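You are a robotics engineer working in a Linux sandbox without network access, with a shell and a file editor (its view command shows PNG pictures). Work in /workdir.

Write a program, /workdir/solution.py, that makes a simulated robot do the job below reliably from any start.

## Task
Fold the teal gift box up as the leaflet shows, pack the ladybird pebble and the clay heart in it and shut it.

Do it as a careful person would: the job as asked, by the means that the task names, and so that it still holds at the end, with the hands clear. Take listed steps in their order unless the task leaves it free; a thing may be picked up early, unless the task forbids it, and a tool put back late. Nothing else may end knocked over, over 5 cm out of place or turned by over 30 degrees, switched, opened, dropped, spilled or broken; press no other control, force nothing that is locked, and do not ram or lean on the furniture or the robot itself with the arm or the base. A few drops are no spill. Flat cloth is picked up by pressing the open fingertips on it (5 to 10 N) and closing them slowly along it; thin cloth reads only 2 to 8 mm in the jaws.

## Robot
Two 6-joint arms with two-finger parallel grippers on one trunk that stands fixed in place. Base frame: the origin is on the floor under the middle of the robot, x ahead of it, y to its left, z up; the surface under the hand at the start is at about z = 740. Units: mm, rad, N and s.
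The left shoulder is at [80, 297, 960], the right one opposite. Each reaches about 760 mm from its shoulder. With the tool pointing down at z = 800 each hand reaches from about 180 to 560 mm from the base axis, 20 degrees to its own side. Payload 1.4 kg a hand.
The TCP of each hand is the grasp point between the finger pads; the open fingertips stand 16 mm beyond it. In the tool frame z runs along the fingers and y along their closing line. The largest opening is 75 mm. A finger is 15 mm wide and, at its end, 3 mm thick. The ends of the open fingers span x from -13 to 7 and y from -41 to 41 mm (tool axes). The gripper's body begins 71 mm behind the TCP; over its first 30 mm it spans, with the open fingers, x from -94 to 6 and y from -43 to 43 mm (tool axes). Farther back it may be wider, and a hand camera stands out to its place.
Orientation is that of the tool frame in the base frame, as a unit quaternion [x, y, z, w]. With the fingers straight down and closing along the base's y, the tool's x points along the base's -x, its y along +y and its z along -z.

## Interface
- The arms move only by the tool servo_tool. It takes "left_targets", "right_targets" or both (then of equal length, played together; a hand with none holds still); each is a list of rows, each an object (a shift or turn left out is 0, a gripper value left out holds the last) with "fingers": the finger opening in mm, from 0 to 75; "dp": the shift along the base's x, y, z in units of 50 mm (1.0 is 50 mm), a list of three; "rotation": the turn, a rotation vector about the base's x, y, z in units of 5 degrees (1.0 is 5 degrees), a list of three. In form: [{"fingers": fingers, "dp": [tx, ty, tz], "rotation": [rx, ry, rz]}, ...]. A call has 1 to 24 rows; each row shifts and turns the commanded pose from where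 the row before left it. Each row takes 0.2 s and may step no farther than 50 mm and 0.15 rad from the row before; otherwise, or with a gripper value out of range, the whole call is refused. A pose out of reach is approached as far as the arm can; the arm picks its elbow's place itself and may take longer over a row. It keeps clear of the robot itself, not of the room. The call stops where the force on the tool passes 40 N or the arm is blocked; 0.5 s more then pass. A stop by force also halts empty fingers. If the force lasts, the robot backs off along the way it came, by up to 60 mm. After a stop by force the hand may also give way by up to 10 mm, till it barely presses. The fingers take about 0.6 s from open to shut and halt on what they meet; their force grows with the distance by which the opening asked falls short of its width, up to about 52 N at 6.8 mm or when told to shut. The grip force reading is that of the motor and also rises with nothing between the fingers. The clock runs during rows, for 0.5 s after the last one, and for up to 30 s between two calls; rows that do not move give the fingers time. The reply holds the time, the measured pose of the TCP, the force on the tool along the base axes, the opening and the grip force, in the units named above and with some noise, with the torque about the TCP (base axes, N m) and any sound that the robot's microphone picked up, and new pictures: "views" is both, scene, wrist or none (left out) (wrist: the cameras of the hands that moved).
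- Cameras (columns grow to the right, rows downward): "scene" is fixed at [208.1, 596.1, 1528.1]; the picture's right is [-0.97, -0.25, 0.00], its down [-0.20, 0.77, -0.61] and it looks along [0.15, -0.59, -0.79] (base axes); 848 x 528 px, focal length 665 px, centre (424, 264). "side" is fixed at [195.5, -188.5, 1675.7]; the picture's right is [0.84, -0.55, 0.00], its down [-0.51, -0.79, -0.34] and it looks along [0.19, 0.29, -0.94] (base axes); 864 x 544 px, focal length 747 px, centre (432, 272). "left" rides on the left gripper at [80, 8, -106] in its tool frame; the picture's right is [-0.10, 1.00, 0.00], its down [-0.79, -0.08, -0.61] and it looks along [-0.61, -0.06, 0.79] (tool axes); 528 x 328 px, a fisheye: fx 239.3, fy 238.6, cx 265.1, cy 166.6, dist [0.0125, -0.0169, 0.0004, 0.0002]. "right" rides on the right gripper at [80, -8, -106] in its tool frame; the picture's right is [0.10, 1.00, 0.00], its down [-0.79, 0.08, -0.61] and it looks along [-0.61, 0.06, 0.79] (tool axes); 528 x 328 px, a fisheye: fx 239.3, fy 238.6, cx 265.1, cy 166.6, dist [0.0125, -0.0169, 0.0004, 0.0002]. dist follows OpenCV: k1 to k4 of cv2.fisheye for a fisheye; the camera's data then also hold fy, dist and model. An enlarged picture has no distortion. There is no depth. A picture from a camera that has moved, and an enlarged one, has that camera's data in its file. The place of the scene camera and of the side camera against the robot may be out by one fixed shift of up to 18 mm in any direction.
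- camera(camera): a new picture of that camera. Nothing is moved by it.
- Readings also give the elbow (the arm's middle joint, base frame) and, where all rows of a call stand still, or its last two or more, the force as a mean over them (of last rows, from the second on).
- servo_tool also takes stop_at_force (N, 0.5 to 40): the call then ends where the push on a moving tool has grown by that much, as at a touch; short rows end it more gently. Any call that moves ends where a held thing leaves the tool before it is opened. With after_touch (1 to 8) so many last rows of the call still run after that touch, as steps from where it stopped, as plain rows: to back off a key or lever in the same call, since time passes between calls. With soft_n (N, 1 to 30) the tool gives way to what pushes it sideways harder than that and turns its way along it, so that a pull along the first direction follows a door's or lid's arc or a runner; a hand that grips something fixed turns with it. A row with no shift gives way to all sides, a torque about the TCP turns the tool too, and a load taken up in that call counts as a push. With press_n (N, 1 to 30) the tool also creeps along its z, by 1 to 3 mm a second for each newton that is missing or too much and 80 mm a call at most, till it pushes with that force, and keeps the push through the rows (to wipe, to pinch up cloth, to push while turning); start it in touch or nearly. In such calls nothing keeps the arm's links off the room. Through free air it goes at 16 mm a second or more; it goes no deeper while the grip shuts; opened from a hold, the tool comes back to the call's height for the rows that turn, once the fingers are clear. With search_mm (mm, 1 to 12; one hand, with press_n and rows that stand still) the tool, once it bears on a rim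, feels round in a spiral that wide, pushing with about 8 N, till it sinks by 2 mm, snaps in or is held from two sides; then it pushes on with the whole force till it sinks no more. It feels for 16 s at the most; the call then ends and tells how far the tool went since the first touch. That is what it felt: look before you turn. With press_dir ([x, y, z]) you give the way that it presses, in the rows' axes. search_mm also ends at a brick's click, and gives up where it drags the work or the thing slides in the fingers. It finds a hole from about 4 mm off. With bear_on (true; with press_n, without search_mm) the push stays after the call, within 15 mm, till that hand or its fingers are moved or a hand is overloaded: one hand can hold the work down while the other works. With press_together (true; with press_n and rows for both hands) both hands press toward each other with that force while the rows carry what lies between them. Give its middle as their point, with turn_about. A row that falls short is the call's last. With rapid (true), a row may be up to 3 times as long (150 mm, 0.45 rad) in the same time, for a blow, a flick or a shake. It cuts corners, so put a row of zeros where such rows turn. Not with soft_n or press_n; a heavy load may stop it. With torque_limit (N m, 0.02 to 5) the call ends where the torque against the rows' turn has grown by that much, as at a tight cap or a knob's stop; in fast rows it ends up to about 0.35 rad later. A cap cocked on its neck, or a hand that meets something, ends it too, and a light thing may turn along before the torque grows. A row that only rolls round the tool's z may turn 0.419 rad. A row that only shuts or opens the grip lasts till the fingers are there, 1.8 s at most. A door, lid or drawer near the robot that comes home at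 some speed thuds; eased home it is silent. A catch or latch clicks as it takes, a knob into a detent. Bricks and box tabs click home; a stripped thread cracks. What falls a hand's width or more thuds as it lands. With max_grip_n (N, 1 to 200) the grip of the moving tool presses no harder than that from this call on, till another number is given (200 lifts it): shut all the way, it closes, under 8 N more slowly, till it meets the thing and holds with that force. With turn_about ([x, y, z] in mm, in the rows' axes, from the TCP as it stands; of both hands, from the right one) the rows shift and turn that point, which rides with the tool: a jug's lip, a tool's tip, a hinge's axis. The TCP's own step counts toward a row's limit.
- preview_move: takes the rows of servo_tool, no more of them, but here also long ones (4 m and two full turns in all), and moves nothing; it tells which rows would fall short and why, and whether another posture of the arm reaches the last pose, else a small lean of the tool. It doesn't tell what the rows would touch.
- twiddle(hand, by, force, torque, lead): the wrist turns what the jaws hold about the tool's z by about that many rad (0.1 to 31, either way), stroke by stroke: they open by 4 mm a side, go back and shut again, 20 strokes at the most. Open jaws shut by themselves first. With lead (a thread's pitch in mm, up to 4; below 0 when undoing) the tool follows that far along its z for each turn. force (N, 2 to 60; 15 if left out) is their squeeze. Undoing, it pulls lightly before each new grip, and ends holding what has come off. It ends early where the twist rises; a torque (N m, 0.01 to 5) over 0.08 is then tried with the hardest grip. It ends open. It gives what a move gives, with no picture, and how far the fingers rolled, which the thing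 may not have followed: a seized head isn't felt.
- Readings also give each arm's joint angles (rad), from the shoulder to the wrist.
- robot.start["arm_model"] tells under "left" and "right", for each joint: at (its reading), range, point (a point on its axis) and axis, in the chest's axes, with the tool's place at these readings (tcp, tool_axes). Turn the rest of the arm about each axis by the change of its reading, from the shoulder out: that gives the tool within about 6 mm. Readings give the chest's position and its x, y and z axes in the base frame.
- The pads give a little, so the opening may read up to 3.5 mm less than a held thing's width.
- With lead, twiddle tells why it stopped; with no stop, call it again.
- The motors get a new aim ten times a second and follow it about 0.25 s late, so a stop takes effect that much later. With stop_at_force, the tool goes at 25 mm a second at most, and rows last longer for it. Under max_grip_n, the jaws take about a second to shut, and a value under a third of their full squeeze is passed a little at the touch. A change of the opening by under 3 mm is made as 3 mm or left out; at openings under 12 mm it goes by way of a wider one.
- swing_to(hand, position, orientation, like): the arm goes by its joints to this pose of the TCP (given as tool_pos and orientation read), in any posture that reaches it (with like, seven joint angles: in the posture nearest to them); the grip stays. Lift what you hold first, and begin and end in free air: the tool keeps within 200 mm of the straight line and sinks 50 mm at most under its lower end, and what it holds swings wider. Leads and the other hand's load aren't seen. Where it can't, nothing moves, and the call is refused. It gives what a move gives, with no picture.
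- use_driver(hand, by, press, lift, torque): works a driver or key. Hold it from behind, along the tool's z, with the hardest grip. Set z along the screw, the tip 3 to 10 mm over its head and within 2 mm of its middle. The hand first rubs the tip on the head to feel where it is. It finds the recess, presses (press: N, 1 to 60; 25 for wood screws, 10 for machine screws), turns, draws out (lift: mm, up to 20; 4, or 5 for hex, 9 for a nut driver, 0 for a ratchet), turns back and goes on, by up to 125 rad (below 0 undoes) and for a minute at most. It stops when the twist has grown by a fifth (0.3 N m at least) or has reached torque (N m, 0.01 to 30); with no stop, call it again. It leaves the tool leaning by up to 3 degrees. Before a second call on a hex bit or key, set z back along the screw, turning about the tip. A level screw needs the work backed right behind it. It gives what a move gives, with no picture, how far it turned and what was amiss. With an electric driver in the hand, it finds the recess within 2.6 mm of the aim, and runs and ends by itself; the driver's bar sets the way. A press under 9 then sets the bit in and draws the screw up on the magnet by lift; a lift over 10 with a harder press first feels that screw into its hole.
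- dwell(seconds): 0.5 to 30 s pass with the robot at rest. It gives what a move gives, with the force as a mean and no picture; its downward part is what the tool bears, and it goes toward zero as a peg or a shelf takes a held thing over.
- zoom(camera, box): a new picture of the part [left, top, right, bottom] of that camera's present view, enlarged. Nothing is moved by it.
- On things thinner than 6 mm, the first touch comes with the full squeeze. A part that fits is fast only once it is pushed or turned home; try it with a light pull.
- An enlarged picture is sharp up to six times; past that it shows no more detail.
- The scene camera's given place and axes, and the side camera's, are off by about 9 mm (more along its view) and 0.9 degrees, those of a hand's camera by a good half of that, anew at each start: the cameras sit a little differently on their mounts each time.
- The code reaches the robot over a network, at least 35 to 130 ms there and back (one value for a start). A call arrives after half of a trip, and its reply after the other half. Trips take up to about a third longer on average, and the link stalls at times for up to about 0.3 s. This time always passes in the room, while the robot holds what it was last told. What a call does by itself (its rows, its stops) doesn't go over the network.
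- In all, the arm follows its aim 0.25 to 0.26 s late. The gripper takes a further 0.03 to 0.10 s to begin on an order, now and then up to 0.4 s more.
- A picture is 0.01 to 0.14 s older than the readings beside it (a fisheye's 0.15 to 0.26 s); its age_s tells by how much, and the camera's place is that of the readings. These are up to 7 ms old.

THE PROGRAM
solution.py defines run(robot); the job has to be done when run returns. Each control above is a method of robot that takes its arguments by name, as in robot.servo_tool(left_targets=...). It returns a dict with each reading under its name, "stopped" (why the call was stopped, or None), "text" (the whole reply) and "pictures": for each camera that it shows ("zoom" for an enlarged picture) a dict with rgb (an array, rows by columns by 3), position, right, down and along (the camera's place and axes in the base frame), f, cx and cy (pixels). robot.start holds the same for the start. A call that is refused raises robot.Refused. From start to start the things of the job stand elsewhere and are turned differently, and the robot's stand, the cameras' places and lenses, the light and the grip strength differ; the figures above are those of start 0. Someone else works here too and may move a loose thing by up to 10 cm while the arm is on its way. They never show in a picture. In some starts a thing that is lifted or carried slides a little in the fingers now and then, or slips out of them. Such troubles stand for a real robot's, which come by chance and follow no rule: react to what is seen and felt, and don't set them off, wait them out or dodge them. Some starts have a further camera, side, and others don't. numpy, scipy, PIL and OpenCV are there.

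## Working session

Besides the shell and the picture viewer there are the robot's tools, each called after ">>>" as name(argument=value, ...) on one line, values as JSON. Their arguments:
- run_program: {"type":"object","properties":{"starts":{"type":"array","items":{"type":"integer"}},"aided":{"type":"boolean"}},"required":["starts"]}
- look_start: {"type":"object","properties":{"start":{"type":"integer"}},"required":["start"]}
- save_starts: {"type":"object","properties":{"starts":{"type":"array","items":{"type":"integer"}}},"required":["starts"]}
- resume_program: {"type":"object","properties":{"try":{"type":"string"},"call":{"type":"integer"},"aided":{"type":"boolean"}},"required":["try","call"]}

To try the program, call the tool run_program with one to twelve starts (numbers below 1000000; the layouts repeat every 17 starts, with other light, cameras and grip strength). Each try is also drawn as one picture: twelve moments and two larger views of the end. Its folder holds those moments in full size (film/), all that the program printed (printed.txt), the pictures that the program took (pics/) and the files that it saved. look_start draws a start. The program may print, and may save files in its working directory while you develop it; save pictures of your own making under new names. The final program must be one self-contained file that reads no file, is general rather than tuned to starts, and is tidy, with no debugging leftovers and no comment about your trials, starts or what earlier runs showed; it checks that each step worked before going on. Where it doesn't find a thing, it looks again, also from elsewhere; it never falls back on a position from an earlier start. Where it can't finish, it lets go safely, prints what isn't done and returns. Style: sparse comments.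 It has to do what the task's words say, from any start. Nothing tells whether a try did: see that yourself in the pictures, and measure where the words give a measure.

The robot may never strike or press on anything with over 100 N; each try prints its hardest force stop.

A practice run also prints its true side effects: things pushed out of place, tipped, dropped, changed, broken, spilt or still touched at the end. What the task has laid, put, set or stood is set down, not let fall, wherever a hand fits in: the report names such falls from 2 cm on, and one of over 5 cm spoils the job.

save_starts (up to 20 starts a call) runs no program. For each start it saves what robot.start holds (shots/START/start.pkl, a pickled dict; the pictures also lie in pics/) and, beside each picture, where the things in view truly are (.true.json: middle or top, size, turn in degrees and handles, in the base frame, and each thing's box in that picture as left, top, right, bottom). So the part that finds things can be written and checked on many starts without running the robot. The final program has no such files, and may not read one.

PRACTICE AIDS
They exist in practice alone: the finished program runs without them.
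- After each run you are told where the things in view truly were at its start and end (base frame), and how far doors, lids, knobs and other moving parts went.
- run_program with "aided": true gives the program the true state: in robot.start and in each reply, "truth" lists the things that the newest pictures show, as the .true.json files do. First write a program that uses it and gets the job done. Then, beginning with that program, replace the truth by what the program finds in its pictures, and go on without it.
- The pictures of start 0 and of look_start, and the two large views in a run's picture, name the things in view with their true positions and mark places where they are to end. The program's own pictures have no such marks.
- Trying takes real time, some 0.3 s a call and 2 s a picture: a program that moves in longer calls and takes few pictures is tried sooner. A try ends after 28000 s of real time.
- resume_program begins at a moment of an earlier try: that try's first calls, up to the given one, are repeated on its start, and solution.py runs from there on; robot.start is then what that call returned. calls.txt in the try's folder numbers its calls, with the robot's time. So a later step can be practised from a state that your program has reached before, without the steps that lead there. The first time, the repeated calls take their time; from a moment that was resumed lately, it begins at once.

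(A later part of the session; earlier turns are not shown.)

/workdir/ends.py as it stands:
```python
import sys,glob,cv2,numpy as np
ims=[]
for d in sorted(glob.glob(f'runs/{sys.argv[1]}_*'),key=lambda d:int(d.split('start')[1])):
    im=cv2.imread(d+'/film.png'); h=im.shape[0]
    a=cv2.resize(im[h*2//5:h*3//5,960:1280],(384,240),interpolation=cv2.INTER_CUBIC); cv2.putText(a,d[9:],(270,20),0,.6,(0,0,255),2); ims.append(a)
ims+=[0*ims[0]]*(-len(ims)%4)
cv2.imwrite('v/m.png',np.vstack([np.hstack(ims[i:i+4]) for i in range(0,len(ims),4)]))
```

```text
truly, at the start (base frame, mm): teal gift box middle [487.0, 58.0, 741.0], turned -80.0 degrees; ladybird pebble middle [484.0, 374.0, 751.0], turned 109.0 degrees; teal gift box inside top [491.0, 59.0, 743.0], turned -80.0 degrees; clay heart middle [560.0, -196.0, 748.0], turned -106.0 degrees; teal gift box left front ear middle [393.0, 144.0, 741.0], turned to -0.0 degrees (shut 90.0, open 0.0); teal gift box front wall middle [409.0, 44.0, 741.0], turned to 0.0 degrees (shut 90.0, open 0.0); teal gift box left outer wall middle [468.0, 170.0, 741.0], turned to -0.0 degrees (shut 90.0, open 0.0); teal gift box left wall top middle [462.0, 204.0, 741.0], turned to -0.0 degrees (shut 90.0, open 0.0); teal gift box left inner wall middle [456.0, 236.0, 741.0], turned to -0.0 degrees (shut 90.0, open 0.0); white one-by-four window frame middle [472.0, -393.0, 761.0], turned 93.0 degrees; black one-by-two brick middle [468.0, -474.0, 752.0], turned -88.0 degrees; teal gift box right front ear middle [428.0, -55.0, 741.0], turned to -0.0 degrees (shut 90.0, open 0.0); teal gift box left back ear middle [547.0, 171.0, 741.0], turned to 0.0 degrees (shut 90.0, open 0.0); teal gift box back wall middle [566.0, 72.0, 741.0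], turned to -0.0 degrees (shut 90.0, open 0.0); orange three-by-eight building plate middle [549.0, -425.0, 745.0], turned 89.0 degrees; teal gift box right outer wall middle [507.0, -54.0, 741.0], turned to -0.0 degrees (shut 90.0, open 0.0)
truly, at the end (base frame, mm): teal gift box middle [425.0, 13.0, 741.0], turned -89.0 degrees; ladybird pebble middle [428.0, 39.0, 754.0], turned -180.0 degrees; teal gift box inside top [429.0, 13.0, 743.0], turned -89.0 degrees; clay heart middle [427.0, -16.0, 751.0], turned -43.0 degrees; teal gift box left wall top middle [424.0, 93.0, 802.0], turned to 92.9 degrees (shut 90.0, open 0.0); teal gift box right wall top middle [426.0, -67.0, 802.0], turned to 93.0 degrees (shut 90.0, open 0.0); teal gift box left front ear middle [396.0, 92.0, 771.0], turned to 90.0 degrees (shut 90.0, open 0.0); teal gift box left outer wall middle [424.0, 96.0, 772.0], turned to 89.6 degrees (shut 90.0, open 0.0); teal gift box left inner wall middle [424.0, 89.0, 772.0], turned to 86.4 degrees (shut 90.0, open 0.0); teal gift box left lid wing middle [426.0, 84.0, 778.0], turned to 93.7 degrees (shut 90.0, open 0.0); teal gift box right front ear middle [398.0, -68.0, 771.0], turned to 89.4 degrees (shut 90.0, open 0.0); teal gift box right outer wall middle [426.0, -71.0, 772.0], turned to 89.6 degrees (shut 90.0, open 0.0); teal gift box left back ear middle [451.0, 93.0, 770.0], turned to 90.1 degrees (shut 90.0, open 0.0); teal gift box right inner wall middle [426.0, -63.0, 772.0], turned to 86.3 degrees (shut 90.0, open 0.0); teal gift box right lid wing middle [428.0, -57.0, 778.0], turned to 95.5 degrees (shut 90.0, open 0.0); white one-by-four window frame middle [472.0, -393.0, 761.0], turned 93.0 degrees
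truly, parts that move: teal gift box left front ear turns from 90 (shut) to 0 (open) degrees: -0 at the start, -0 to 171.5 on the way, 90 at the end; teal gift box front wall turns from 90 (shut) to 0 (open) degrees: 0 at the start, 0 to 123.7 on the way, 89.2 at the end; teal gift box left outer wall turns from 90 (shut) to 0 (open) degrees: -0 at the start, -1.8 to 90.5 on the way, 89.6 at the end; teal gift box left wall top turns from 90 (shut) to 0 (open) degrees: -0 at the start, -0.4 to 94.1 on the way, 92.9 at the end; teal gift box left inner wall turns from 90 (shut) to 0 (open) degrees: -0 at the start, -0 to 138.5 on the way, 86.4 at the end; teal gift box right front ear turns from 90 (shut) to 0 (open) degrees: -0 at the start, -0 to 171.8 on the way, 89.4 at the end; teal gift box left back ear turns from 90 (shut) to 0 (open) degrees: 0 at the start, -0.5 to 169.8 on the way, 90.1 at the end; teal gift box back wall turns from 90 (shut) to 0 (open) degrees: -0 at the start, -0 to 93 on the way, 91.2 at the end

start 80: the program ran to its end; ended at 1046 s after 528 calls; force stops 0; side effects: none; picture: runs/136_start80/film.png
truly, at the start (base frame, mm): teal gift box middle [323.0, -4.0, 741.0], turned -64.0 degrees; ladybird pebble middle [442.0, 220.0, 751.0], turned 170.0 degrees; teal gift box inside top [326.0, -3.0, 743.0], turned -64.0 degrees; clay heart middle [434.0, -254.0, 748.0], turned -10.0 degrees; teal gift box right inner wall middle [402.0, -167.0, 741.0], turned to -0.0 degrees (shut 90.0, open 0.0); teal gift box right wall top middle [387.0, -137.0, 741.0], turned to -0.0 degrees (shut 90.0, open 0.0); teal gift box right front ear middle [297.0, -129.0, 741.0], turned to -0.0 degrees (shut 90.0, open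 0.0); teal gift box right outer wall middle [372.0, -107.0, 741.0], turned to -0.0 degrees (shut 90.0, open 0.0); mercury ball middle [373.0, 713.0, 773.0], turned -170.0 degrees; teal gift box right back ear middle [437.0, -61.0, 741.0], turned to 0.0 degrees (shut 90.0, open 0.0); teal gift box front wall middle [251.0, -39.0, 741.0], turned to 0.0 degrees (shut 90.0, open 0.0); neptune ball middle [523.0, 713.0, 781.0], turned -170.0 degrees; white one-by-four window frame middle [322.0, -443.0, 761.0], turned 93.0 degrees; teal gift box back wall middle [394.0, 30.0, 741.0], turned to -0.0 degrees (shut 90.0, open 0.0); teal gift box right lid wing middle [505.0, -20.0, 741.0], turned to 0.0 degrees (shut 90.0, open 0.0); painting block middle [448.0, 745.0, 750.0], turned -90.0 degrees
truly, at the end (base frame, mm): teal gift box middle [418.0, 5.0, 741.0], turned -86.0 degrees; ladybird pebble middle [418.0, 29.0, 754.0], turned 179.0 degrees; teal gift box inside top [422.0, 5.0, 743.0], turned -86.0 degrees; clay heart middle [422.0, -25.0, 751.0], turned -38.0 degrees; teal gift box left wall top middle [413.0, 85.0, 802.0], turned to 92.8 degrees (shut 90.0, open 0.0); teal gift box right wall top middle [424.0, -75.0, 802.0], turned to 91.0 degrees (shut 90.0, open 0.0); teal gift box left outer wall middle [413.0, 89.0, 772.0], turned to 89.6 degrees (shut 90.0, open 0.0); teal gift box left front ear middle [385.0, 83.0, 771.0], turned to 90.0 degrees (shut 90.0, open 0.0); teal gift box right front ear middle [396.0, -77.0, 771.0], turned to 89.5 degrees (shut 90.0, open 0.0); teal gift box right outer wall middle [424.0, -78.0, 772.0], turned to 89.5 degrees (shut 90.0, open 0.0); teal gift box left inner wall middle [414.0, 81.0, 773.0], turned to 86.5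 degrees (shut 90.0, open 0.0); teal gift box left lid wing middle [416.0, 75.0, 778.0], turned to 94.4 degrees (shut 90.0, open 0.0); teal gift box right inner wall middle [423.0, -71.0, 773.0], turned to 88.3 degrees (shut 90.0, open 0.0); teal gift box left back ear middle [440.0, 87.0, 770.0], turned to 90.0 degrees (shut 90.0, open 0.0); teal gift box right lid wing middle [425.0, -65.0, 778.0], turned to 94.2 degrees (shut 90.0, open 0.0); teal gift box right back ear middle [451.0, -73.0, 770.0], turned to 89.5 degrees (shut 90.0, open 0.0)
truly, parts that move: teal gift box right inner wall turns from 90 (shut) to 0 (open) degrees: -0 at the start, -0 to 137.7 on the way, 88.3 at the end; teal gift box right wall top turns from 90 (shut) to 0 (open) degrees: -0 at the start, -0.3 to 93.8 on the way, 91 at the end; teal gift box right front ear turns from 90 (shut) to 0 (open) degrees: -0 at the start, -0 to 171.9 on the way, 89.5 at the end; teal gift box right outer wall turns from 90 (shut) to 0 (open) degrees: -0 at the start, -0.1 to 90.5 on the way, 89.5 at the end; teal gift box right back ear turns from 90 (shut) to 0 (open) degrees: 0 at the start, -0.7 to 172 on the way, 89.5 at the end; teal gift box front wall turns from 90 (shut) to 0 (open) degrees: 0 at the start, 0 to 121.4 on the way, 89.2 at the end; teal gift box back wall turns from 90 (shut) to 0 (open) degrees: -0 at the start, -0 to 93 on the way, 91.2 at the end; teal gift box right lid wing turns from 90 (shut) to 0 (open) degrees: 0 at the start, 0 to 163 on the way, 94.2 at the end
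```

```bash
cd /workdir && cp solution.py bak/solution_136.py && cp -r src bak/src_136 && cat runs/136_start*/printed.txt; rm -f v/m.png; python3 ends.py 136
```

```text
(no output)
```

View /workdir/v/m.png

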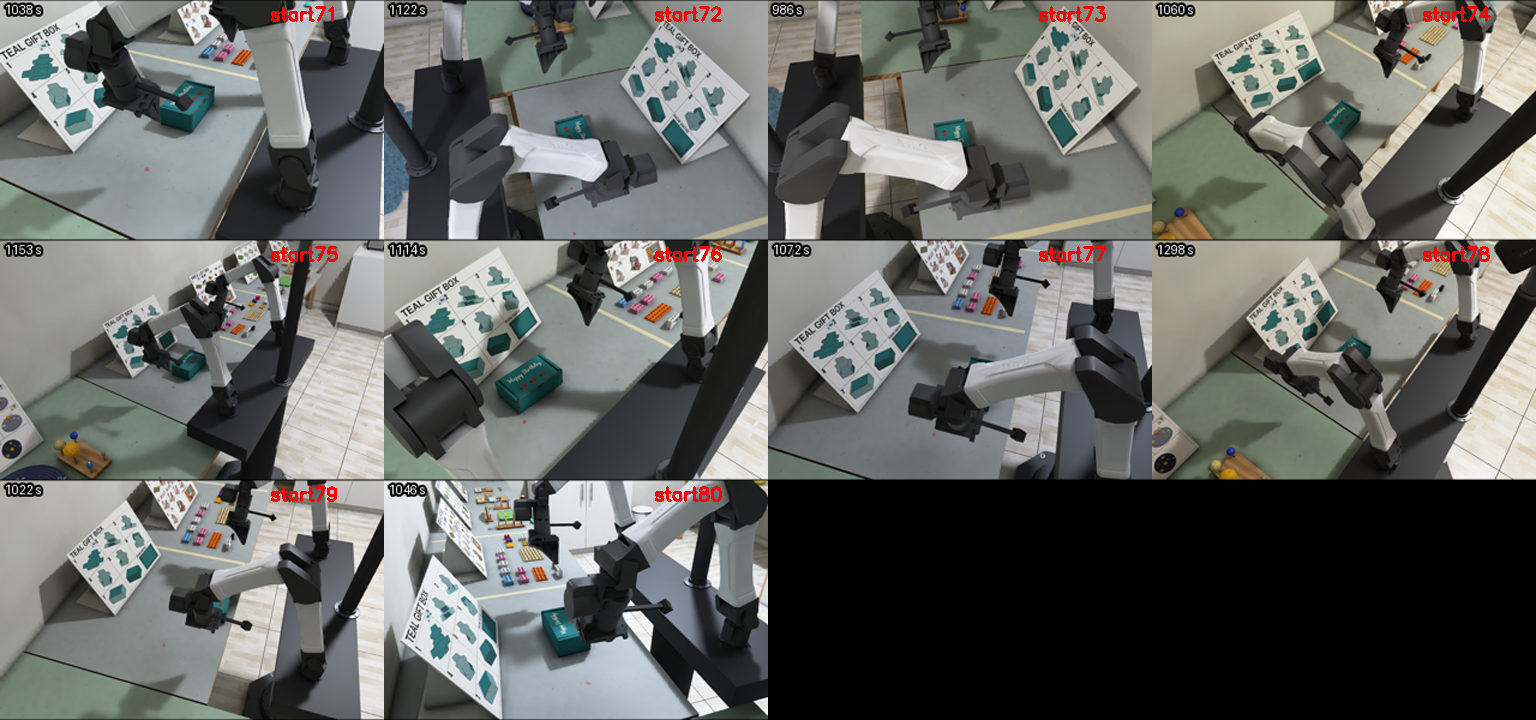

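```bash
cd /workdir && for s in 75 76; do ls runs/136_start$s/pics | grep -v json | tail -34 | tr '\n' ' '; echo; ls runs/136_start$s/film; done; head -5 runs/136_start77/calls.txt | cut -c1-200; cat mont.py
```

```text
494_zoom.png 495_right.png 499_left.png 500_zoom.png 513_zoom.png 514_zoom.png 515_zoom.png 518_right.png 519_zoom.png 531_right.png 532_zoom.png 545_zoom.png 546_zoom.png 547_zoom.png 551_zoom.png 552_zoom.png 558_zoom.png 559_zoom.png 580_left.png 581_zoom.png 588_left.png 589_zoom.png 597_zoom.png 598_zoom.png 604_zoom.png 605_zoom.png 612_zoom.png 613_zoom.png 620_zoom.png 621_zoom.png 626_zoom.png 627_zoom.png 648_zoom.png 649_zoom.png 
00_0s.png
01_40s.png
02_75s.png
03_138s.png
04_191s.png
05_269s.png
06_377s.png
07_518s.png
08_687s.png
09_848s.png
10_993s.png
11_1153s.png
469_zoom.png 470_zoom.png 485_zoom.png 486_right.png 491_left.png 492_zoom.png 506_zoom.png 507_zoom.png 508_zoom.png 511_right.png 512_zoom.png 524_zoom.png 525_zoom.png 526_zoom.png 531_zoom.png 532_zoom.png 538_zoom.png 539_zoom.png 561_left.png 562_zoom.png 570_left.png 571_zoom.png 578_zoom.png 579_zoom.png 585_zoom.png 586_zoom.png 594_zoom.png 595_right.png 602_zoom.png 603_zoom.png 607_zoom.png 608_zoom.png 630_zoom.png 631_zoom.png 
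00_0s.png
01_39s.png
02_77s.png
03_137s.png
04_195s.png
05_279s.png
06_346s.png
07_483s.png
08_668s.png
09_831s.png
10_970s.png
11_1114s.png
1 2.2 s servo_tool
2 4.7 s servo_tool
3 8.8 s servo_tool
4 9.9 s dwell
5 10.0 s camera
import sys, cv2, numpy as np
def mont(files, out, cols, w):
    ims=[]
    for f in files:
        im=cv2.imread(f) if isinstance(f,str) else f
        h=int(im.shape[0]*w/im.shape[1]); im=cv2.resize(im,(w,h),interpolation=cv2.INTER_AREA if w<im.shape[1] else cv2.INTER_CUBIC)
        if isinstance(f,str): cv2.putText(im,'/'.join(f.split('/')[-3:]),(3,12),0,0.4,(0,0,255),1)
        ims.append(im)
    H=max(i.shape[0] for i in ims)
    rows=(len(ims)+cols-1)//cols
    M=np.zeros((rows*H,cols*w,3),np.uint8)
    for k,im in enumerate(ims): M[k//cols*H:k//cols*H+im.shape[0],k%cols*w:k%cols*w+w]=im
    cv2.imwrite(out,M)
if __name__=='__main__':
    mont(sys.argv[4:],sys.argv[1],int(sys.argv[2]),int(sys.argv[3]))
```

```bash
cd /workdir && rm -f v/m.png && A=runs/136_start75/pics B=runs/136_start76/pics; python3 mont.py v/m.png 5 300 $A/547_zoom.png $A/626_zoom.png $A/627_zoom.png $A/648_zoom.png $A/649_zoom.png $B/526_zoom.png $B/607_zoom.png $B/608_zoom.png $B/630_zoom.png $B/631_zoom.png
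```

```text
(no output)
```

View /workdir/v/m.png

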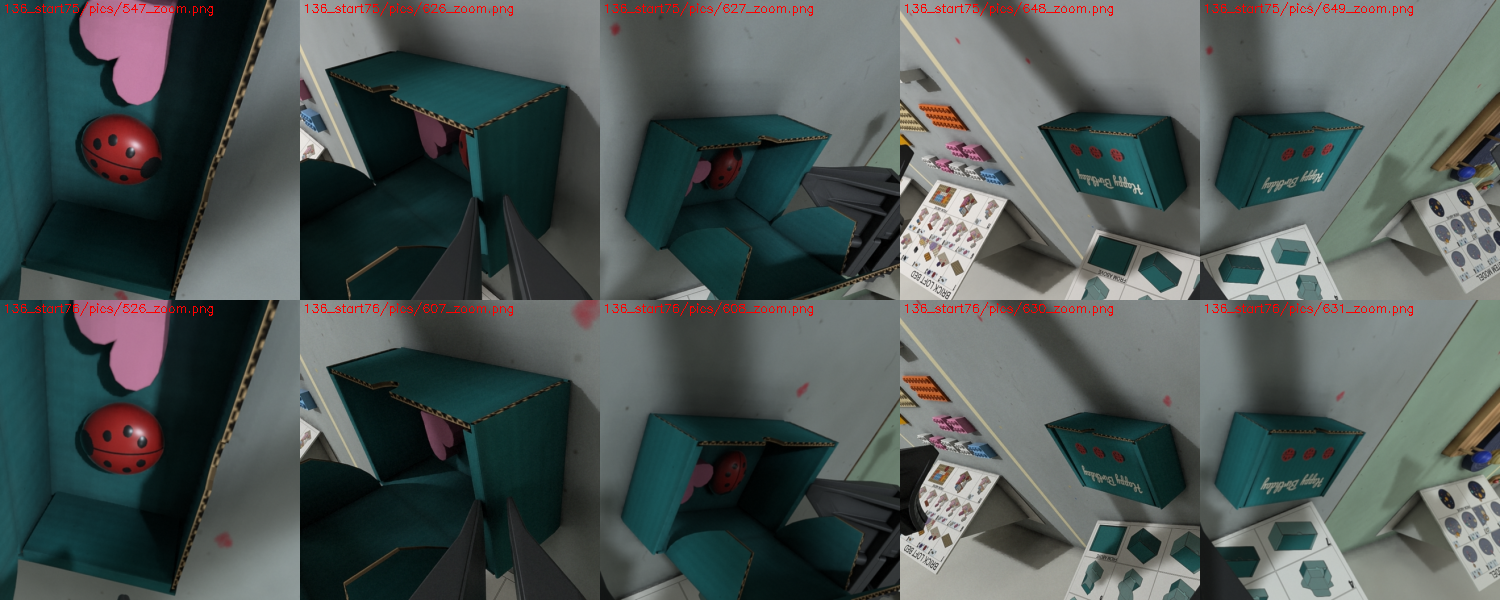

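>>> run_program(starts=[81,82,83,84,85,86,87,88,89,90])

```text
start 81: the program ran to its end; ended at 1131 s after 569 calls; force stops 0; side effects: none; picture: runs/137_start81/film.png
truly, at the start (base frame, mm): teal gift box middle [411.0, -40.0, 741.0], turned 98.0 degrees; ladybird pebble middle [541.0, 274.0, 751.0], turned 123.0 degrees; teal gift box inside top [407.0, -40.0, 743.0], turned 98.0 degrees; clay heart middle [537.0, -362.0, 748.0], turned -79.0 degrees; teal gift box right back ear middle [320.0, 50.0, 741.0], turned to 0.0 degrees (shut 90.0, open 0.0); teal gift box right inner wall middle [386.0, 139.0, 741.0], turned to -0.0 degrees (shut 90.0, open 0.0); teal gift box right wall top middle [391.0, 107.0, 741.0], turned to -0.0 degrees (shut 90.0, open 0.0); teal gift box right outer wall middle [395.0, 73.0, 741.0], turned to -0.0 degrees (shut 90.0, open 0.0); teal gift box right lid wing middle [243.0, 31.0, 741.0], turned to 0.0 degrees (shut 90.0, open 0.0); teal gift box back wall middle [333.0, -51.0, 741.0], turned to -0.0 degrees (shut 90.0, open 0.0); teal gift box right front ear middle [474.0, 72.0, 741.0], turned to -0.0 degrees (shut 90.0, open 0.0); teal gift box lid middle [256.0, -62.0, 741.0], turned to -0.0 degrees (shut 90.0, open 0.0); white one-by-four window frame middle [372.0, -493.0, 761.0], turned 93.0 degrees; teal gift box tuck flap middle [182.0, -72.0, 741.0], turned to -0.0 degrees (shut 90.0, open 0.0); black one-by-two brick middle [368.0, -574.0, 752.0], turned -88.0 degrees; teal gift box front wall middle [490.0, -28.0, 741.0], turned to 0.0 degrees (shut 90.0, open 0.0)
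truly, at the end (base frame, mm): teal gift box middle [426.0, -3.0, 741.0], turned -90.0 degrees; ladybird pebble middle [426.0, 22.0, 754.0], turned -177.0 degrees; teal gift box inside top [430.0, -3.0, 743.0], turned -90.0 degrees; clay heart middle [430.0, -33.0, 751.0], turned -43.0 degrees; teal gift box right wall top middle [426.0, -83.0, 802.0], turned to 91.5 degrees (shut 90.0, open 0.0); teal gift box left wall top middle [425.0, 77.0, 803.0], turned to 87.1 degrees (shut 90.0, open 0.0); teal gift box right front ear middle [398.0, -83.0, 771.0], turned to 89.4 degrees (shut 90.0, open 0.0); teal gift box right outer wall middle [426.0, -87.0, 772.0], turned to 89.5 degrees (shut 90.0, open 0.0); teal gift box left front ear middle [397.0, 77.0, 771.0], turned to 89.9 degrees (shut 90.0, open 0.0); teal gift box left outer wall middle [425.0, 81.0, 772.0], turned to 89.6 degrees (shut 90.0, open 0.0); teal gift box right inner wall middle [426.0, -79.0, 773.0], turned to 87.8 degrees (shut 90.0, open 0.0); teal gift box left inner wall middle [425.0, 73.0, 773.0], turned to 92.2 degrees (shut 90.0, open 0.0); teal gift box right lid wing middle [428.0, -73.0, 778.0], turned to 95.1 degrees (shut 90.0, open 0.0); teal gift box left lid wing middle [427.0, 67.0, 778.0], turned to 94.6 degrees (shut 90.0, open 0.0); teal gift box right back ear middle [453.0, -83.0, 770.0], turned to 89.4 degrees (shut 90.0, open 0.0); teal gift box left back ear middle [452.0, 77.0, 770.0], turned to 89.9 degrees (shut 90.0, open 0.0)
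truly, parts that move: teal gift box right back ear turns from 90 (shut) to 0 (open) degrees: 0 at the start, -0.8 to 164.3 on the way, 89.4 at the end; teal gift box right inner wall turns from 90 (shut) to 0 (open) degrees: -0 at the start, -0 to 136.7 on the way, 87.8 at the end; teal gift box right wall top turns from 90 (shut) to 0 (open) degrees: -0 at the start, -0.1 to 93.6 on the way, 91.5 at the end; teal gift box right outer wall turns from 90 (shut) to 0 (open) degrees: -0 at the start, -0.1 to 90.5 on the way, 89.5 at the end; teal gift box right lid wing turns from 90 (shut) to 0 (open) degrees: 0 at the start, 0 to 163.3 on the way, 95.1 at the end; teal gift box back wall turns from 90 (shut) to 0 (open) degrees: -0 at the start, -0 to 93 on the way, 91.2 at the end; teal gift box right front ear turns from 90 (shut) to 0 (open) degrees: -0 at the start, -0 to 171.9 on the way, 89.4 at the end; teal gift box lid turns from 90 (shut) to 0 (open) degrees: -0 at the start, -3.9 to 91.5 on the way, 91.5 at the end

start 82: the program ran to its end; ended at 1062 s after 527 calls; force stops 0; side effects: none; picture: runs/137_start82/film.png
truly, at the start (base frame, mm): teal gift box middle [399.0, 114.0, 741.0], turned -90.0 degrees; ladybird pebble middle [596.0, 260.0, 751.0], turned -159.0 degrees; teal gift box inside top [403.0, 114.0, 743.0], turned -90.0 degrees; clay heart middle [479.0, -266.0, 748.0], turned 64.0 degrees; teal gift box left front ear middle [322.0, 215.0, 741.0], turned to -0.0 degrees (shut 90.0, open 0.0); teal gift box right inner wall middle [399.0, -67.0, 741.0], turned to -0.0 degrees (shut 90.0, open 0.0); teal gift box left outer wall middle [400.0, 228.0, 741.0], turned to -0.0 degrees (shut 90.0, open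 0.0); teal gift box left wall top middle [400.0, 262.0, 741.0], turned to -0.0 degrees (shut 90.0, open 0.0); teal gift box right wall top middle [399.0, -34.0, 741.0], turned to -0.0 degrees (shut 90.0, open 0.0); teal gift box left inner wall middle [400.0, 295.0, 741.0], turned to -0.0 degrees (shut 90.0, open 0.0); teal gift box right front ear middle [321.0, 13.0, 741.0], turned to -0.0 degrees (shut 90.0, open 0.0); teal gift box right outer wall middle [399.0, 0.0, 741.0], turned to -0.0 degrees (shut 90.0, open 0.0); teal gift box front wall middle [320.0, 114.0, 741.0], turned to 0.0 degrees (shut 90.0, open 0.0); teal gift box left back ear middle [478.0, 215.0, 741.0], turned to 0.0 degrees (shut 90.0, open 0.0); teal gift box right back ear middle [477.0, 13.0, 741.0], turned to 0.0 degrees (shut 90.0, open 0.0); teal gift box back wall middle [479.0, 114.0, 741.0], turned to -0.0 degrees (shut 90.0, open 0.0)
truly, at the end (base frame, mm): teal gift box middle [442.0, 5.0, 741.0], turned -87.0 degrees; ladybird pebble middle [440.0, 30.0, 754.0], turned -174.0 degrees; teal gift box inside top [446.0, 5.0, 743.0], turned -87.0 degrees; clay heart middle [445.0, -24.0, 751.0], turned -38.0 degrees; teal gift box left wall top middle [437.0, 85.0, 803.0], turned to 90.3 degrees (shut 90.0, open 0.0); teal gift box right wall top middle [446.0, -75.0, 802.0], turned to 92.7 degrees (shut 90.0, open 0.0); teal gift box left outer wall middle [437.0, 88.0, 772.0], turned to 89.6 degrees (shut 90.0, open 0.0); teal gift box left front ear middle [409.0, 83.0, 771.0], turned to 90.0 degrees (shut 90.0, open 0.0); teal gift box right front ear middle [418.0, -77.0, 771.0], turned to 89.4 degrees (shut 90.0, open 0.0); teal gift box left inner wall middle [437.0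, 81.0, 773.0], turned to 89.1 degrees (shut 90.0, open 0.0); teal gift box right outer wall middle [446.0, -79.0, 772.0], turned to 89.6 degrees (shut 90.0, open 0.0); teal gift box left lid wing middle [439.0, 76.0, 778.0], turned to 93.1 degrees (shut 90.0, open 0.0); teal gift box left back ear middle [464.0, 86.0, 770.0], turned to 90.1 degrees (shut 90.0, open 0.0); teal gift box right inner wall middle [446.0, -71.0, 773.0], turned to 86.6 degrees (shut 90.0, open 0.0); teal gift box right lid wing middle [447.0, -65.0, 778.0], turned to 94.9 degrees (shut 90.0, open 0.0); teal gift box right back ear middle [473.0, -74.0, 770.0], turned to 89.4 degrees (shut 90.0, open 0.0)
truly, parts that move: teal gift box left front ear turns from 90 (shut) to 0 (open) degrees: -0 at the start, -0 to 171.1 on the way, 90 at the end; teal gift box right inner wall turns from 90 (shut) to 0 (open) degrees: -0 at the start, -0 to 136.5 on the way, 86.6 at the end; teal gift box left outer wall turns from 90 (shut) to 0 (open) degrees: -0 at the start, -1.9 to 90.5 on the way, 89.6 at the end; teal gift box left wall top turns from 90 (shut) to 0 (open) degrees: -0 at the start, -0.3 to 93.4 on the way, 90.3 at the end; teal gift box right wall top turns from 90 (shut) to 0 (open) degrees: -0 at the start, -0 to 94.9 on the way, 92.7 at the end; teal gift box left inner wall turns from 90 (shut) to 0 (open) degrees: -0 at the start, -0 to 132.8 on the way, 89.1 at the end; teal gift box right front ear turns from 90 (shut) to 0 (open) degrees: -0 at the start, -0 to 171.9 on the way, 89.4 at the end; teal gift box right outer wall turns from 90 (shut) to 0 (open) degrees: -0 at the start, -0.1 to 90.5 on the way, 89.6 at the end

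start 83: the program ran to its end; ended at 1146 s after 568 calls; force stops 2, the hardest at 40 N; side effects: none; picture: runs/137_start83/film.png
truly, at the start (base frame, mm): teal gift box middle [329.0, -65.0, 741.0], turned -66.0 degrees; ladybird pebble middle [378.0, 255.0, 751.0], turned -70.0 degrees; teal gift box inside top [333.0, -63.0, 743.0], turned -66.0 degrees; clay heart middle [424.0, -325.0, 748.0], turned -148.0 degrees; teal gift box left inner wall middle [255.0, 100.0, 741.0], turned to -0.0 degrees (shut 90.0, open 0.0); teal gift box left wall top middle [268.0, 70.0, 741.0], turned to -0.0 degrees (shut 90.0, open 0.0); teal gift box left back ear middle [359.0, 60.0, 741.0], turned to 0.0 degrees (shut 90.0, open 0.0); teal gift box left outer wall middle [282.0, 39.0, 741.0], turned to -0.0 degrees (shut 90.0, open 0.0); teal gift box left lid wing middle [434.0, 86.0, 741.0], turned to 0.0 degrees (shut 90.0, open 0.0); teal gift box left front ear middle [216.0, -4.0, 741.0], turned to -0.0 degrees (shut 90.0, open 0.0); teal gift box back wall middle [402.0, -32.0, 741.0], turned to -0.0 degrees (shut 90.0, open 0.0); teal gift box right front ear middle [300.0, -189.0, 741.0], turned to -0.0 degrees (shut 90.0, open 0.0); teal gift box right wall top middle [390.0, -199.0, 741.0], turned to -0.0 degrees (shut 90.0, open 0.0); teal gift box right outer wall middle [376.0, -168.0, 741.0], turned to -0.0 degrees (shut 90.0, open 0.0); teal gift box right inner wall middle [403.0, -229.0, 741.0], turned to -0.0 degrees (shut 90.0, open 0.0); teal gift box lid middle [473.0, 0.0, 741.0], turned to -0.0 degrees (shut 90.0, open 0.0)
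truly, at the end (base frame, mm): teal gift box middle [425.0, -8.0, 741.0], turned -93.0 degrees; ladybird pebble middle [424.0, 18.0, 754.0], turned 0.0 degrees; teal gift box inside top [429.0, -8.0, 743.0], turned -93.0 degrees; clay heart middle [423.0, -27.0, 751.0], turned 136.0 degrees; teal gift box left wall top middle [429.0, 73.0, 802.0], turned to 91.1 degrees (shut 90.0, open 0.0); teal gift box right wall top middle [421.0, -88.0, 802.0], turned to 90.9 degrees (shut 90.0, open 0.0); teal gift box left front ear middle [401.0, 74.0, 771.0], turned to 89.7 degrees (shut 90.0, open 0.0); teal gift box left outer wall middle [429.0, 76.0, 772.0], turned to 89.6 degrees (shut 90.0, open 0.0); teal gift box right outer wall middle [421.0, -91.0, 772.0], turned to 89.5 degrees (shut 90.0, open 0.0); teal gift box right front ear middle [393.0, -86.0, 771.0], turned to 89.4 degrees (shut 90.0, open 0.0); teal gift box left inner wall middle [428.0, 69.0, 773.0], turned to 88.3 degrees (shut 90.0, open 0.0); teal gift box right inner wall middle [421.0, -84.0, 773.0], turned to 88.5 degrees (shut 90.0, open 0.0); teal gift box left lid wing middle [430.0, 63.0, 778.0], turned to 93.0 degrees (shut 90.0, open 0.0); teal gift box right lid wing middle [423.0, -78.0, 778.0], turned to 94.8 degrees (shut 90.0, open 0.0); teal gift box right back ear middle [448.0, -89.0, 770.0], turned to 89.4 degrees (shut 90.0, open 0.0); teal gift box left back ear middle [456.0, 71.0, 770.0], turned to 89.8 degrees (shut 90.0, open 0.0)
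truly, parts that move: teal gift box left inner wall turns from 90 (shut) to 0 (open) degrees: -0 at the start, -0 to 137.9 on the way, 88.3 at the end; teal gift box left wall top turns from 90 (shut) to 0 (open) degrees: -0 at the start, -0.3 to 94.1 on the way, 91.1 at the end; teal gift box left back ear turns from 90 (shut) to 0 (open) degrees: 0 at the start, -0.8 to 169.3 on the way, 89.8 at the end; teal gift box left outer wall turns from 90 (shut) to 0 (open) degrees: -0 at the start, -1.9 to 90.5 on the way, 89.6 at the end; teal gift box left lid wing turns from 90 (shut) to 0 (open) degrees: 0 at the start, -4 to 160.8 on the way, 93 at the end; teal gift box left front ear turns from 90 (shut) to 0 (open) degrees: -0 at the start, -0 to 169 on the way, 89.7 at the end; teal gift box back wall turns from 90 (shut) to 0 (open) degrees: -0 at the start, -0 to 93 on the way, 91.2 at the end; teal gift box right front ear turns from 90 (shut) to 0 (open) degrees: -0 at the start, -0 to 168.7 on the way, 89.4 at the end

start 84: the program ran to its end; ended at 1212 s after 611 calls; force stops 1, the hardest at 40 N; side effects: none; picture: runs/137_start84/film.png
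truly, at the start (base frame, mm): teal gift box middle [510.0, 73.0, 741.0], turned 116.0 degrees; ladybird pebble middle [507.0, 266.0, 751.0], turned 7.0 degrees; teal gift box inside top [506.0, 71.0, 743.0], turned 116.0 degrees; clay heart middle [466.0, -190.0, 748.0], turned -73.0 degrees; teal gift box right inner wall middle [431.0, 235.0, 741.0], turned to -0.0 degrees (shut 90.0, open 0.0); teal gift box right back ear middle [395.0, 130.0, 741.0], turned to 0.0 degrees (shut 90.0, open 0.0); teal gift box right wall top middle [445.0, 206.0, 741.0], turned to -0.0 degrees (shut 90.0, open 0.0); teal gift box right lid wing middle [327.0, 89.0, 741.0], turned to 0.0 degrees (shut 90.0, open 0.0); teal gift box right outer wall middle [460.0, 175.0, 741.0], turned to -0.0 degrees (shut 90.0, open 0.0); teal gift box right front ear middle [536.0, 198.0, 741.0], turned to -0.0 degrees (shut 90.0, open 0.0); teal gift box back wall middle [438.0, 38.0, 741.0], turned to -0.0 degrees (shut 90.0, open 0.0); white one-by-four window frame middle [422.0, -493.0, 761.0], turned 93.0 degrees; teal gift box lid middle [368.0, 4.0, 741.0], turned to -0.0 degrees (shut 90.0, open 0.0); teal gift box tuck flap middle [302.0, -29.0, 741.0], turned to -0.0 degrees (shut 90.0, open 0.0); black one-by-two brick middle [418.0, -574.0, 752.0], turned -88.0 degrees; teal gift box front wall middle [581.0, 107.0, 741.0], turned to 0.0 degrees (shut 90.0, open 0.0)
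truly, at the end (base frame, mm): teal gift box middle [431.0, 4.0, 741.0], turned -91.0 degrees; teal gift box inside top [435.0, 3.0, 743.0], turned -91.0 degrees; clay heart middle [431.0, -26.0, 751.0], turned -44.0 degrees; teal gift box left wall top middle [431.0, 84.0, 803.0], turned to 90.2 degrees (shut 90.0, open 0.0); teal gift box left front ear middle [403.0, 84.0, 771.0], turned to 89.7 degrees (shut 90.0, open 0.0); teal gift box right wall top middle [430.0, -77.0, 802.0], turned to 91.7 degrees (shut 90.0, open 0.0); teal gift box left outer wall middle [432.0, 87.0, 772.0], turned to 89.6 degrees (shut 90.0, open 0.0); teal gift box left inner wall middle [431.0, 80.0, 773.0], turned to 89.1 degrees (shut 90.0, open 0.0); teal gift box left lid wing middle [433.0, 74.0, 778.0], turned to 93.2 degrees (shut 90.0, open 0.0); teal gift box left back ear middle [459.0, 83.0, 770.0], turned to 90.0 degrees (shut 90.0, open 0.0); teal gift box right outer wall middle [430.0, -80.0, 772.0], turned to 89.6 degrees (shut 90.0, open 0.0); teal gift box right inner wall middle [430.0, -73.0, 773.0], turned to 87.6 degrees (shut 90.0, open 0.0); teal gift box right lid wing middle [431.0, -66.0, 778.0], turned to 95.4 degrees (shut 90.0, open 0.0); teal gift box right back ear middle [457.0, -77.0, 770.0], turned to 89.4 degrees (shut 90.0, open 0.0); teal gift box lid middle [431.0, 4.0, 800.0], turned to 91.5 degrees (shut 90.0, open 0.0); teal gift box front wall middle [381.0, 4.0, 772.0], turned to 89.2 degrees (shut 90.0, open 0.0)
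truly, parts that move: teal gift box right inner wall turns from 90 (shut) to 0 (open) degrees: -0 at the start, -0 to 137.8 on the way, 87.6 at the end; teal gift box right back ear turns from 90 (shut) to 0 (open) degrees: 0 at the start, -0.5 to 167.8 on the way, 89.4 at the end; teal gift box right wall top turns from 90 (shut) to 0 (open) degrees: -0 at the start, -0.1 to 93.3 on the way, 91.7 at the end; teal gift box right lid wing turns from 90 (shut) to 0 (open) degrees: 0 at the start, 0 to 164.5 on the way, 95.4 at the end; teal gift box right outer wall turns from 90 (shut) to 0 (open) degrees: -0 at the start, -0.2 to 90.5 on the way, 89.6 at the end; teal gift box right front ear turns from 90 (shut) to 0 (open) degrees: -0 at the start, -0 to 171.9 on the way, 89.5 at the end; teal gift box back wall turns from 90 (shut) to 0 (open) degrees: -0 at the start, -0 to 93 on the way, 91.2 at the end; teal gift box lid turns from 90 (shut) to 0 (open) degrees: -0 at the start, -3.8 to 91.5 on the way, 91.5 at the end

start 85: the program ran to its end; ended at 1073 s after 547 calls; force stops 0; side effects: none; picture: runs/137_start85/film.png
truly, at the start (base frame, mm): teal gift box middle [275.0, 98.0, 741.0], turned -55.0 degrees; ladybird pebble middle [363.0, 325.0, 751.0], turned -64.0 degrees; teal gift box inside top [279.0, 100.0, 743.0], turned -55.0 degrees; clay heart middle [402.0, -165.0, 748.0], turned -148.0 degrees; teal gift box right front ear middle [269.0, -30.0, 741.0], turned to -0.0 degrees (shut 90.0, open 0.0); teal gift box left back ear middle [282.0, 226.0, 741.0], turned to 0.0 degrees (shut 90.0, open 0.0); teal gift box left lid wing middle [351.0, 265.0, 741.0], turned to 0.0 degrees (shut 90.0, open 0.0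); teal gift box right outer wall middle [340.0, 4.0, 741.0], turned to -0.0 degrees (shut 90.0, open 0.0); teal gift box right wall top middle [360.0, -24.0, 741.0], turned to -0.0 degrees (shut 90.0, open 0.0); teal gift box front wall middle [210.0, 53.0, 741.0], turned to 0.0 degrees (shut 90.0, open 0.0); teal gift box back wall middle [341.0, 143.0, 741.0], turned to -0.0 degrees (shut 90.0, open 0.0); teal gift box lid middle [405.0, 188.0, 741.0], turned to -0.0 degrees (shut 90.0, open 0.0); teal gift box right inner wall middle [379.0, -51.0, 741.0], turned to -0.0 degrees (shut 90.0, open 0.0); teal gift box left outer wall middle [210.0, 191.0, 741.0], turned to -0.0 degrees (shut 90.0, open 0.0); teal gift box left wall top middle [191.0, 219.0, 741.0], turned to -0.0 degrees (shut 90.0, open 0.0); teal gift box right back ear middle [397.0, 59.0, 741.0], turned to 0.0 degrees (shut 90.0, open 0.0)
truly, at the end (base frame, mm): teal gift box middle [438.0, 3.0, 741.0], turned -91.0 degrees; ladybird pebble middle [437.0, 28.0, 754.0], turned -1.0 degrees; teal gift box inside top [442.0, 3.0, 743.0], turned -91.0 degrees; clay heart middle [436.0, -16.0, 751.0], turned 138.0 degrees; teal gift box left wall top middle [439.0, 83.0, 802.0], turned to 90.7 degrees (shut 90.0, open 0.0); teal gift box right wall top middle [437.0, -77.0, 802.0], turned to 91.6 degrees (shut 90.0, open 0.0); teal gift box left front ear middle [411.0, 83.0, 771.0], turned to 89.9 degrees (shut 90.0, open 0.0); teal gift box left outer wall middle [439.0, 87.0, 772.0], turned to 89.6 degrees (shut 90.0, open 0.0); teal gift box right front ear middle [409.0, -77.0, 771.0], turned to 89.4 degrees (shut 90.0, open 0.0); teal gift box right outer wall middle [437.0, -80.0, 772.0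], turned to 89.5 degrees (shut 90.0, open 0.0); teal gift box left inner wall middle [439.0, 79.0, 773.0], turned to 88.6 degrees (shut 90.0, open 0.0); teal gift box left lid wing middle [440.0, 73.0, 778.0], turned to 94.0 degrees (shut 90.0, open 0.0); teal gift box right inner wall middle [437.0, -73.0, 773.0], turned to 87.7 degrees (shut 90.0, open 0.0); teal gift box left back ear middle [466.0, 83.0, 770.0], turned to 90.0 degrees (shut 90.0, open 0.0); teal gift box right lid wing middle [438.0, -67.0, 778.0], turned to 95.7 degrees (shut 90.0, open 0.0); teal gift box right back ear middle [464.0, -77.0, 770.0], turned to 89.4 degrees (shut 90.0, open 0.0)
truly, parts that move: teal gift box right front ear turns from 90 (shut) to 0 (open) degrees: -0 at the start, -0 to 168.9 on the way, 89.4 at the end; teal gift box left back ear turns from 90 (shut) to 0 (open) degrees: 0 at the start, -0.6 to 171.9 on the way, 90 at the end; teal gift box left lid wing turns from 90 (shut) to 0 (open) degrees: 0 at the start, -1.1 to 163.6 on the way, 94 at the end; teal gift box right outer wall turns from 90 (shut) to 0 (open) degrees: -0 at the start, -0.1 to 90.5 on the way, 89.5 at the end; teal gift box right wall top turns from 90 (shut) to 0 (open) degrees: -0 at the start, -0.1 to 93.6 on the way, 91.6 at the end; teal gift box front wall turns from 90 (shut) to 0 (open) degrees: 0 at the start, 0 to 125.2 on the way, 89.2 at the end; teal gift box back wall turns from 90 (shut) to 0 (open) degrees: -0 at the start, -0 to 93 on the way, 91.2 at the end; teal gift box lid turns from 90 (shut) to 0 (open) degrees: -0 at the start, -4.2 to 91.5 on the way, 91.5 at the end

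start 86: the program ran to its end; ended at 967 s after 486 calls; force stops 0; side effects: none; picture: runs/137_start86/film.png
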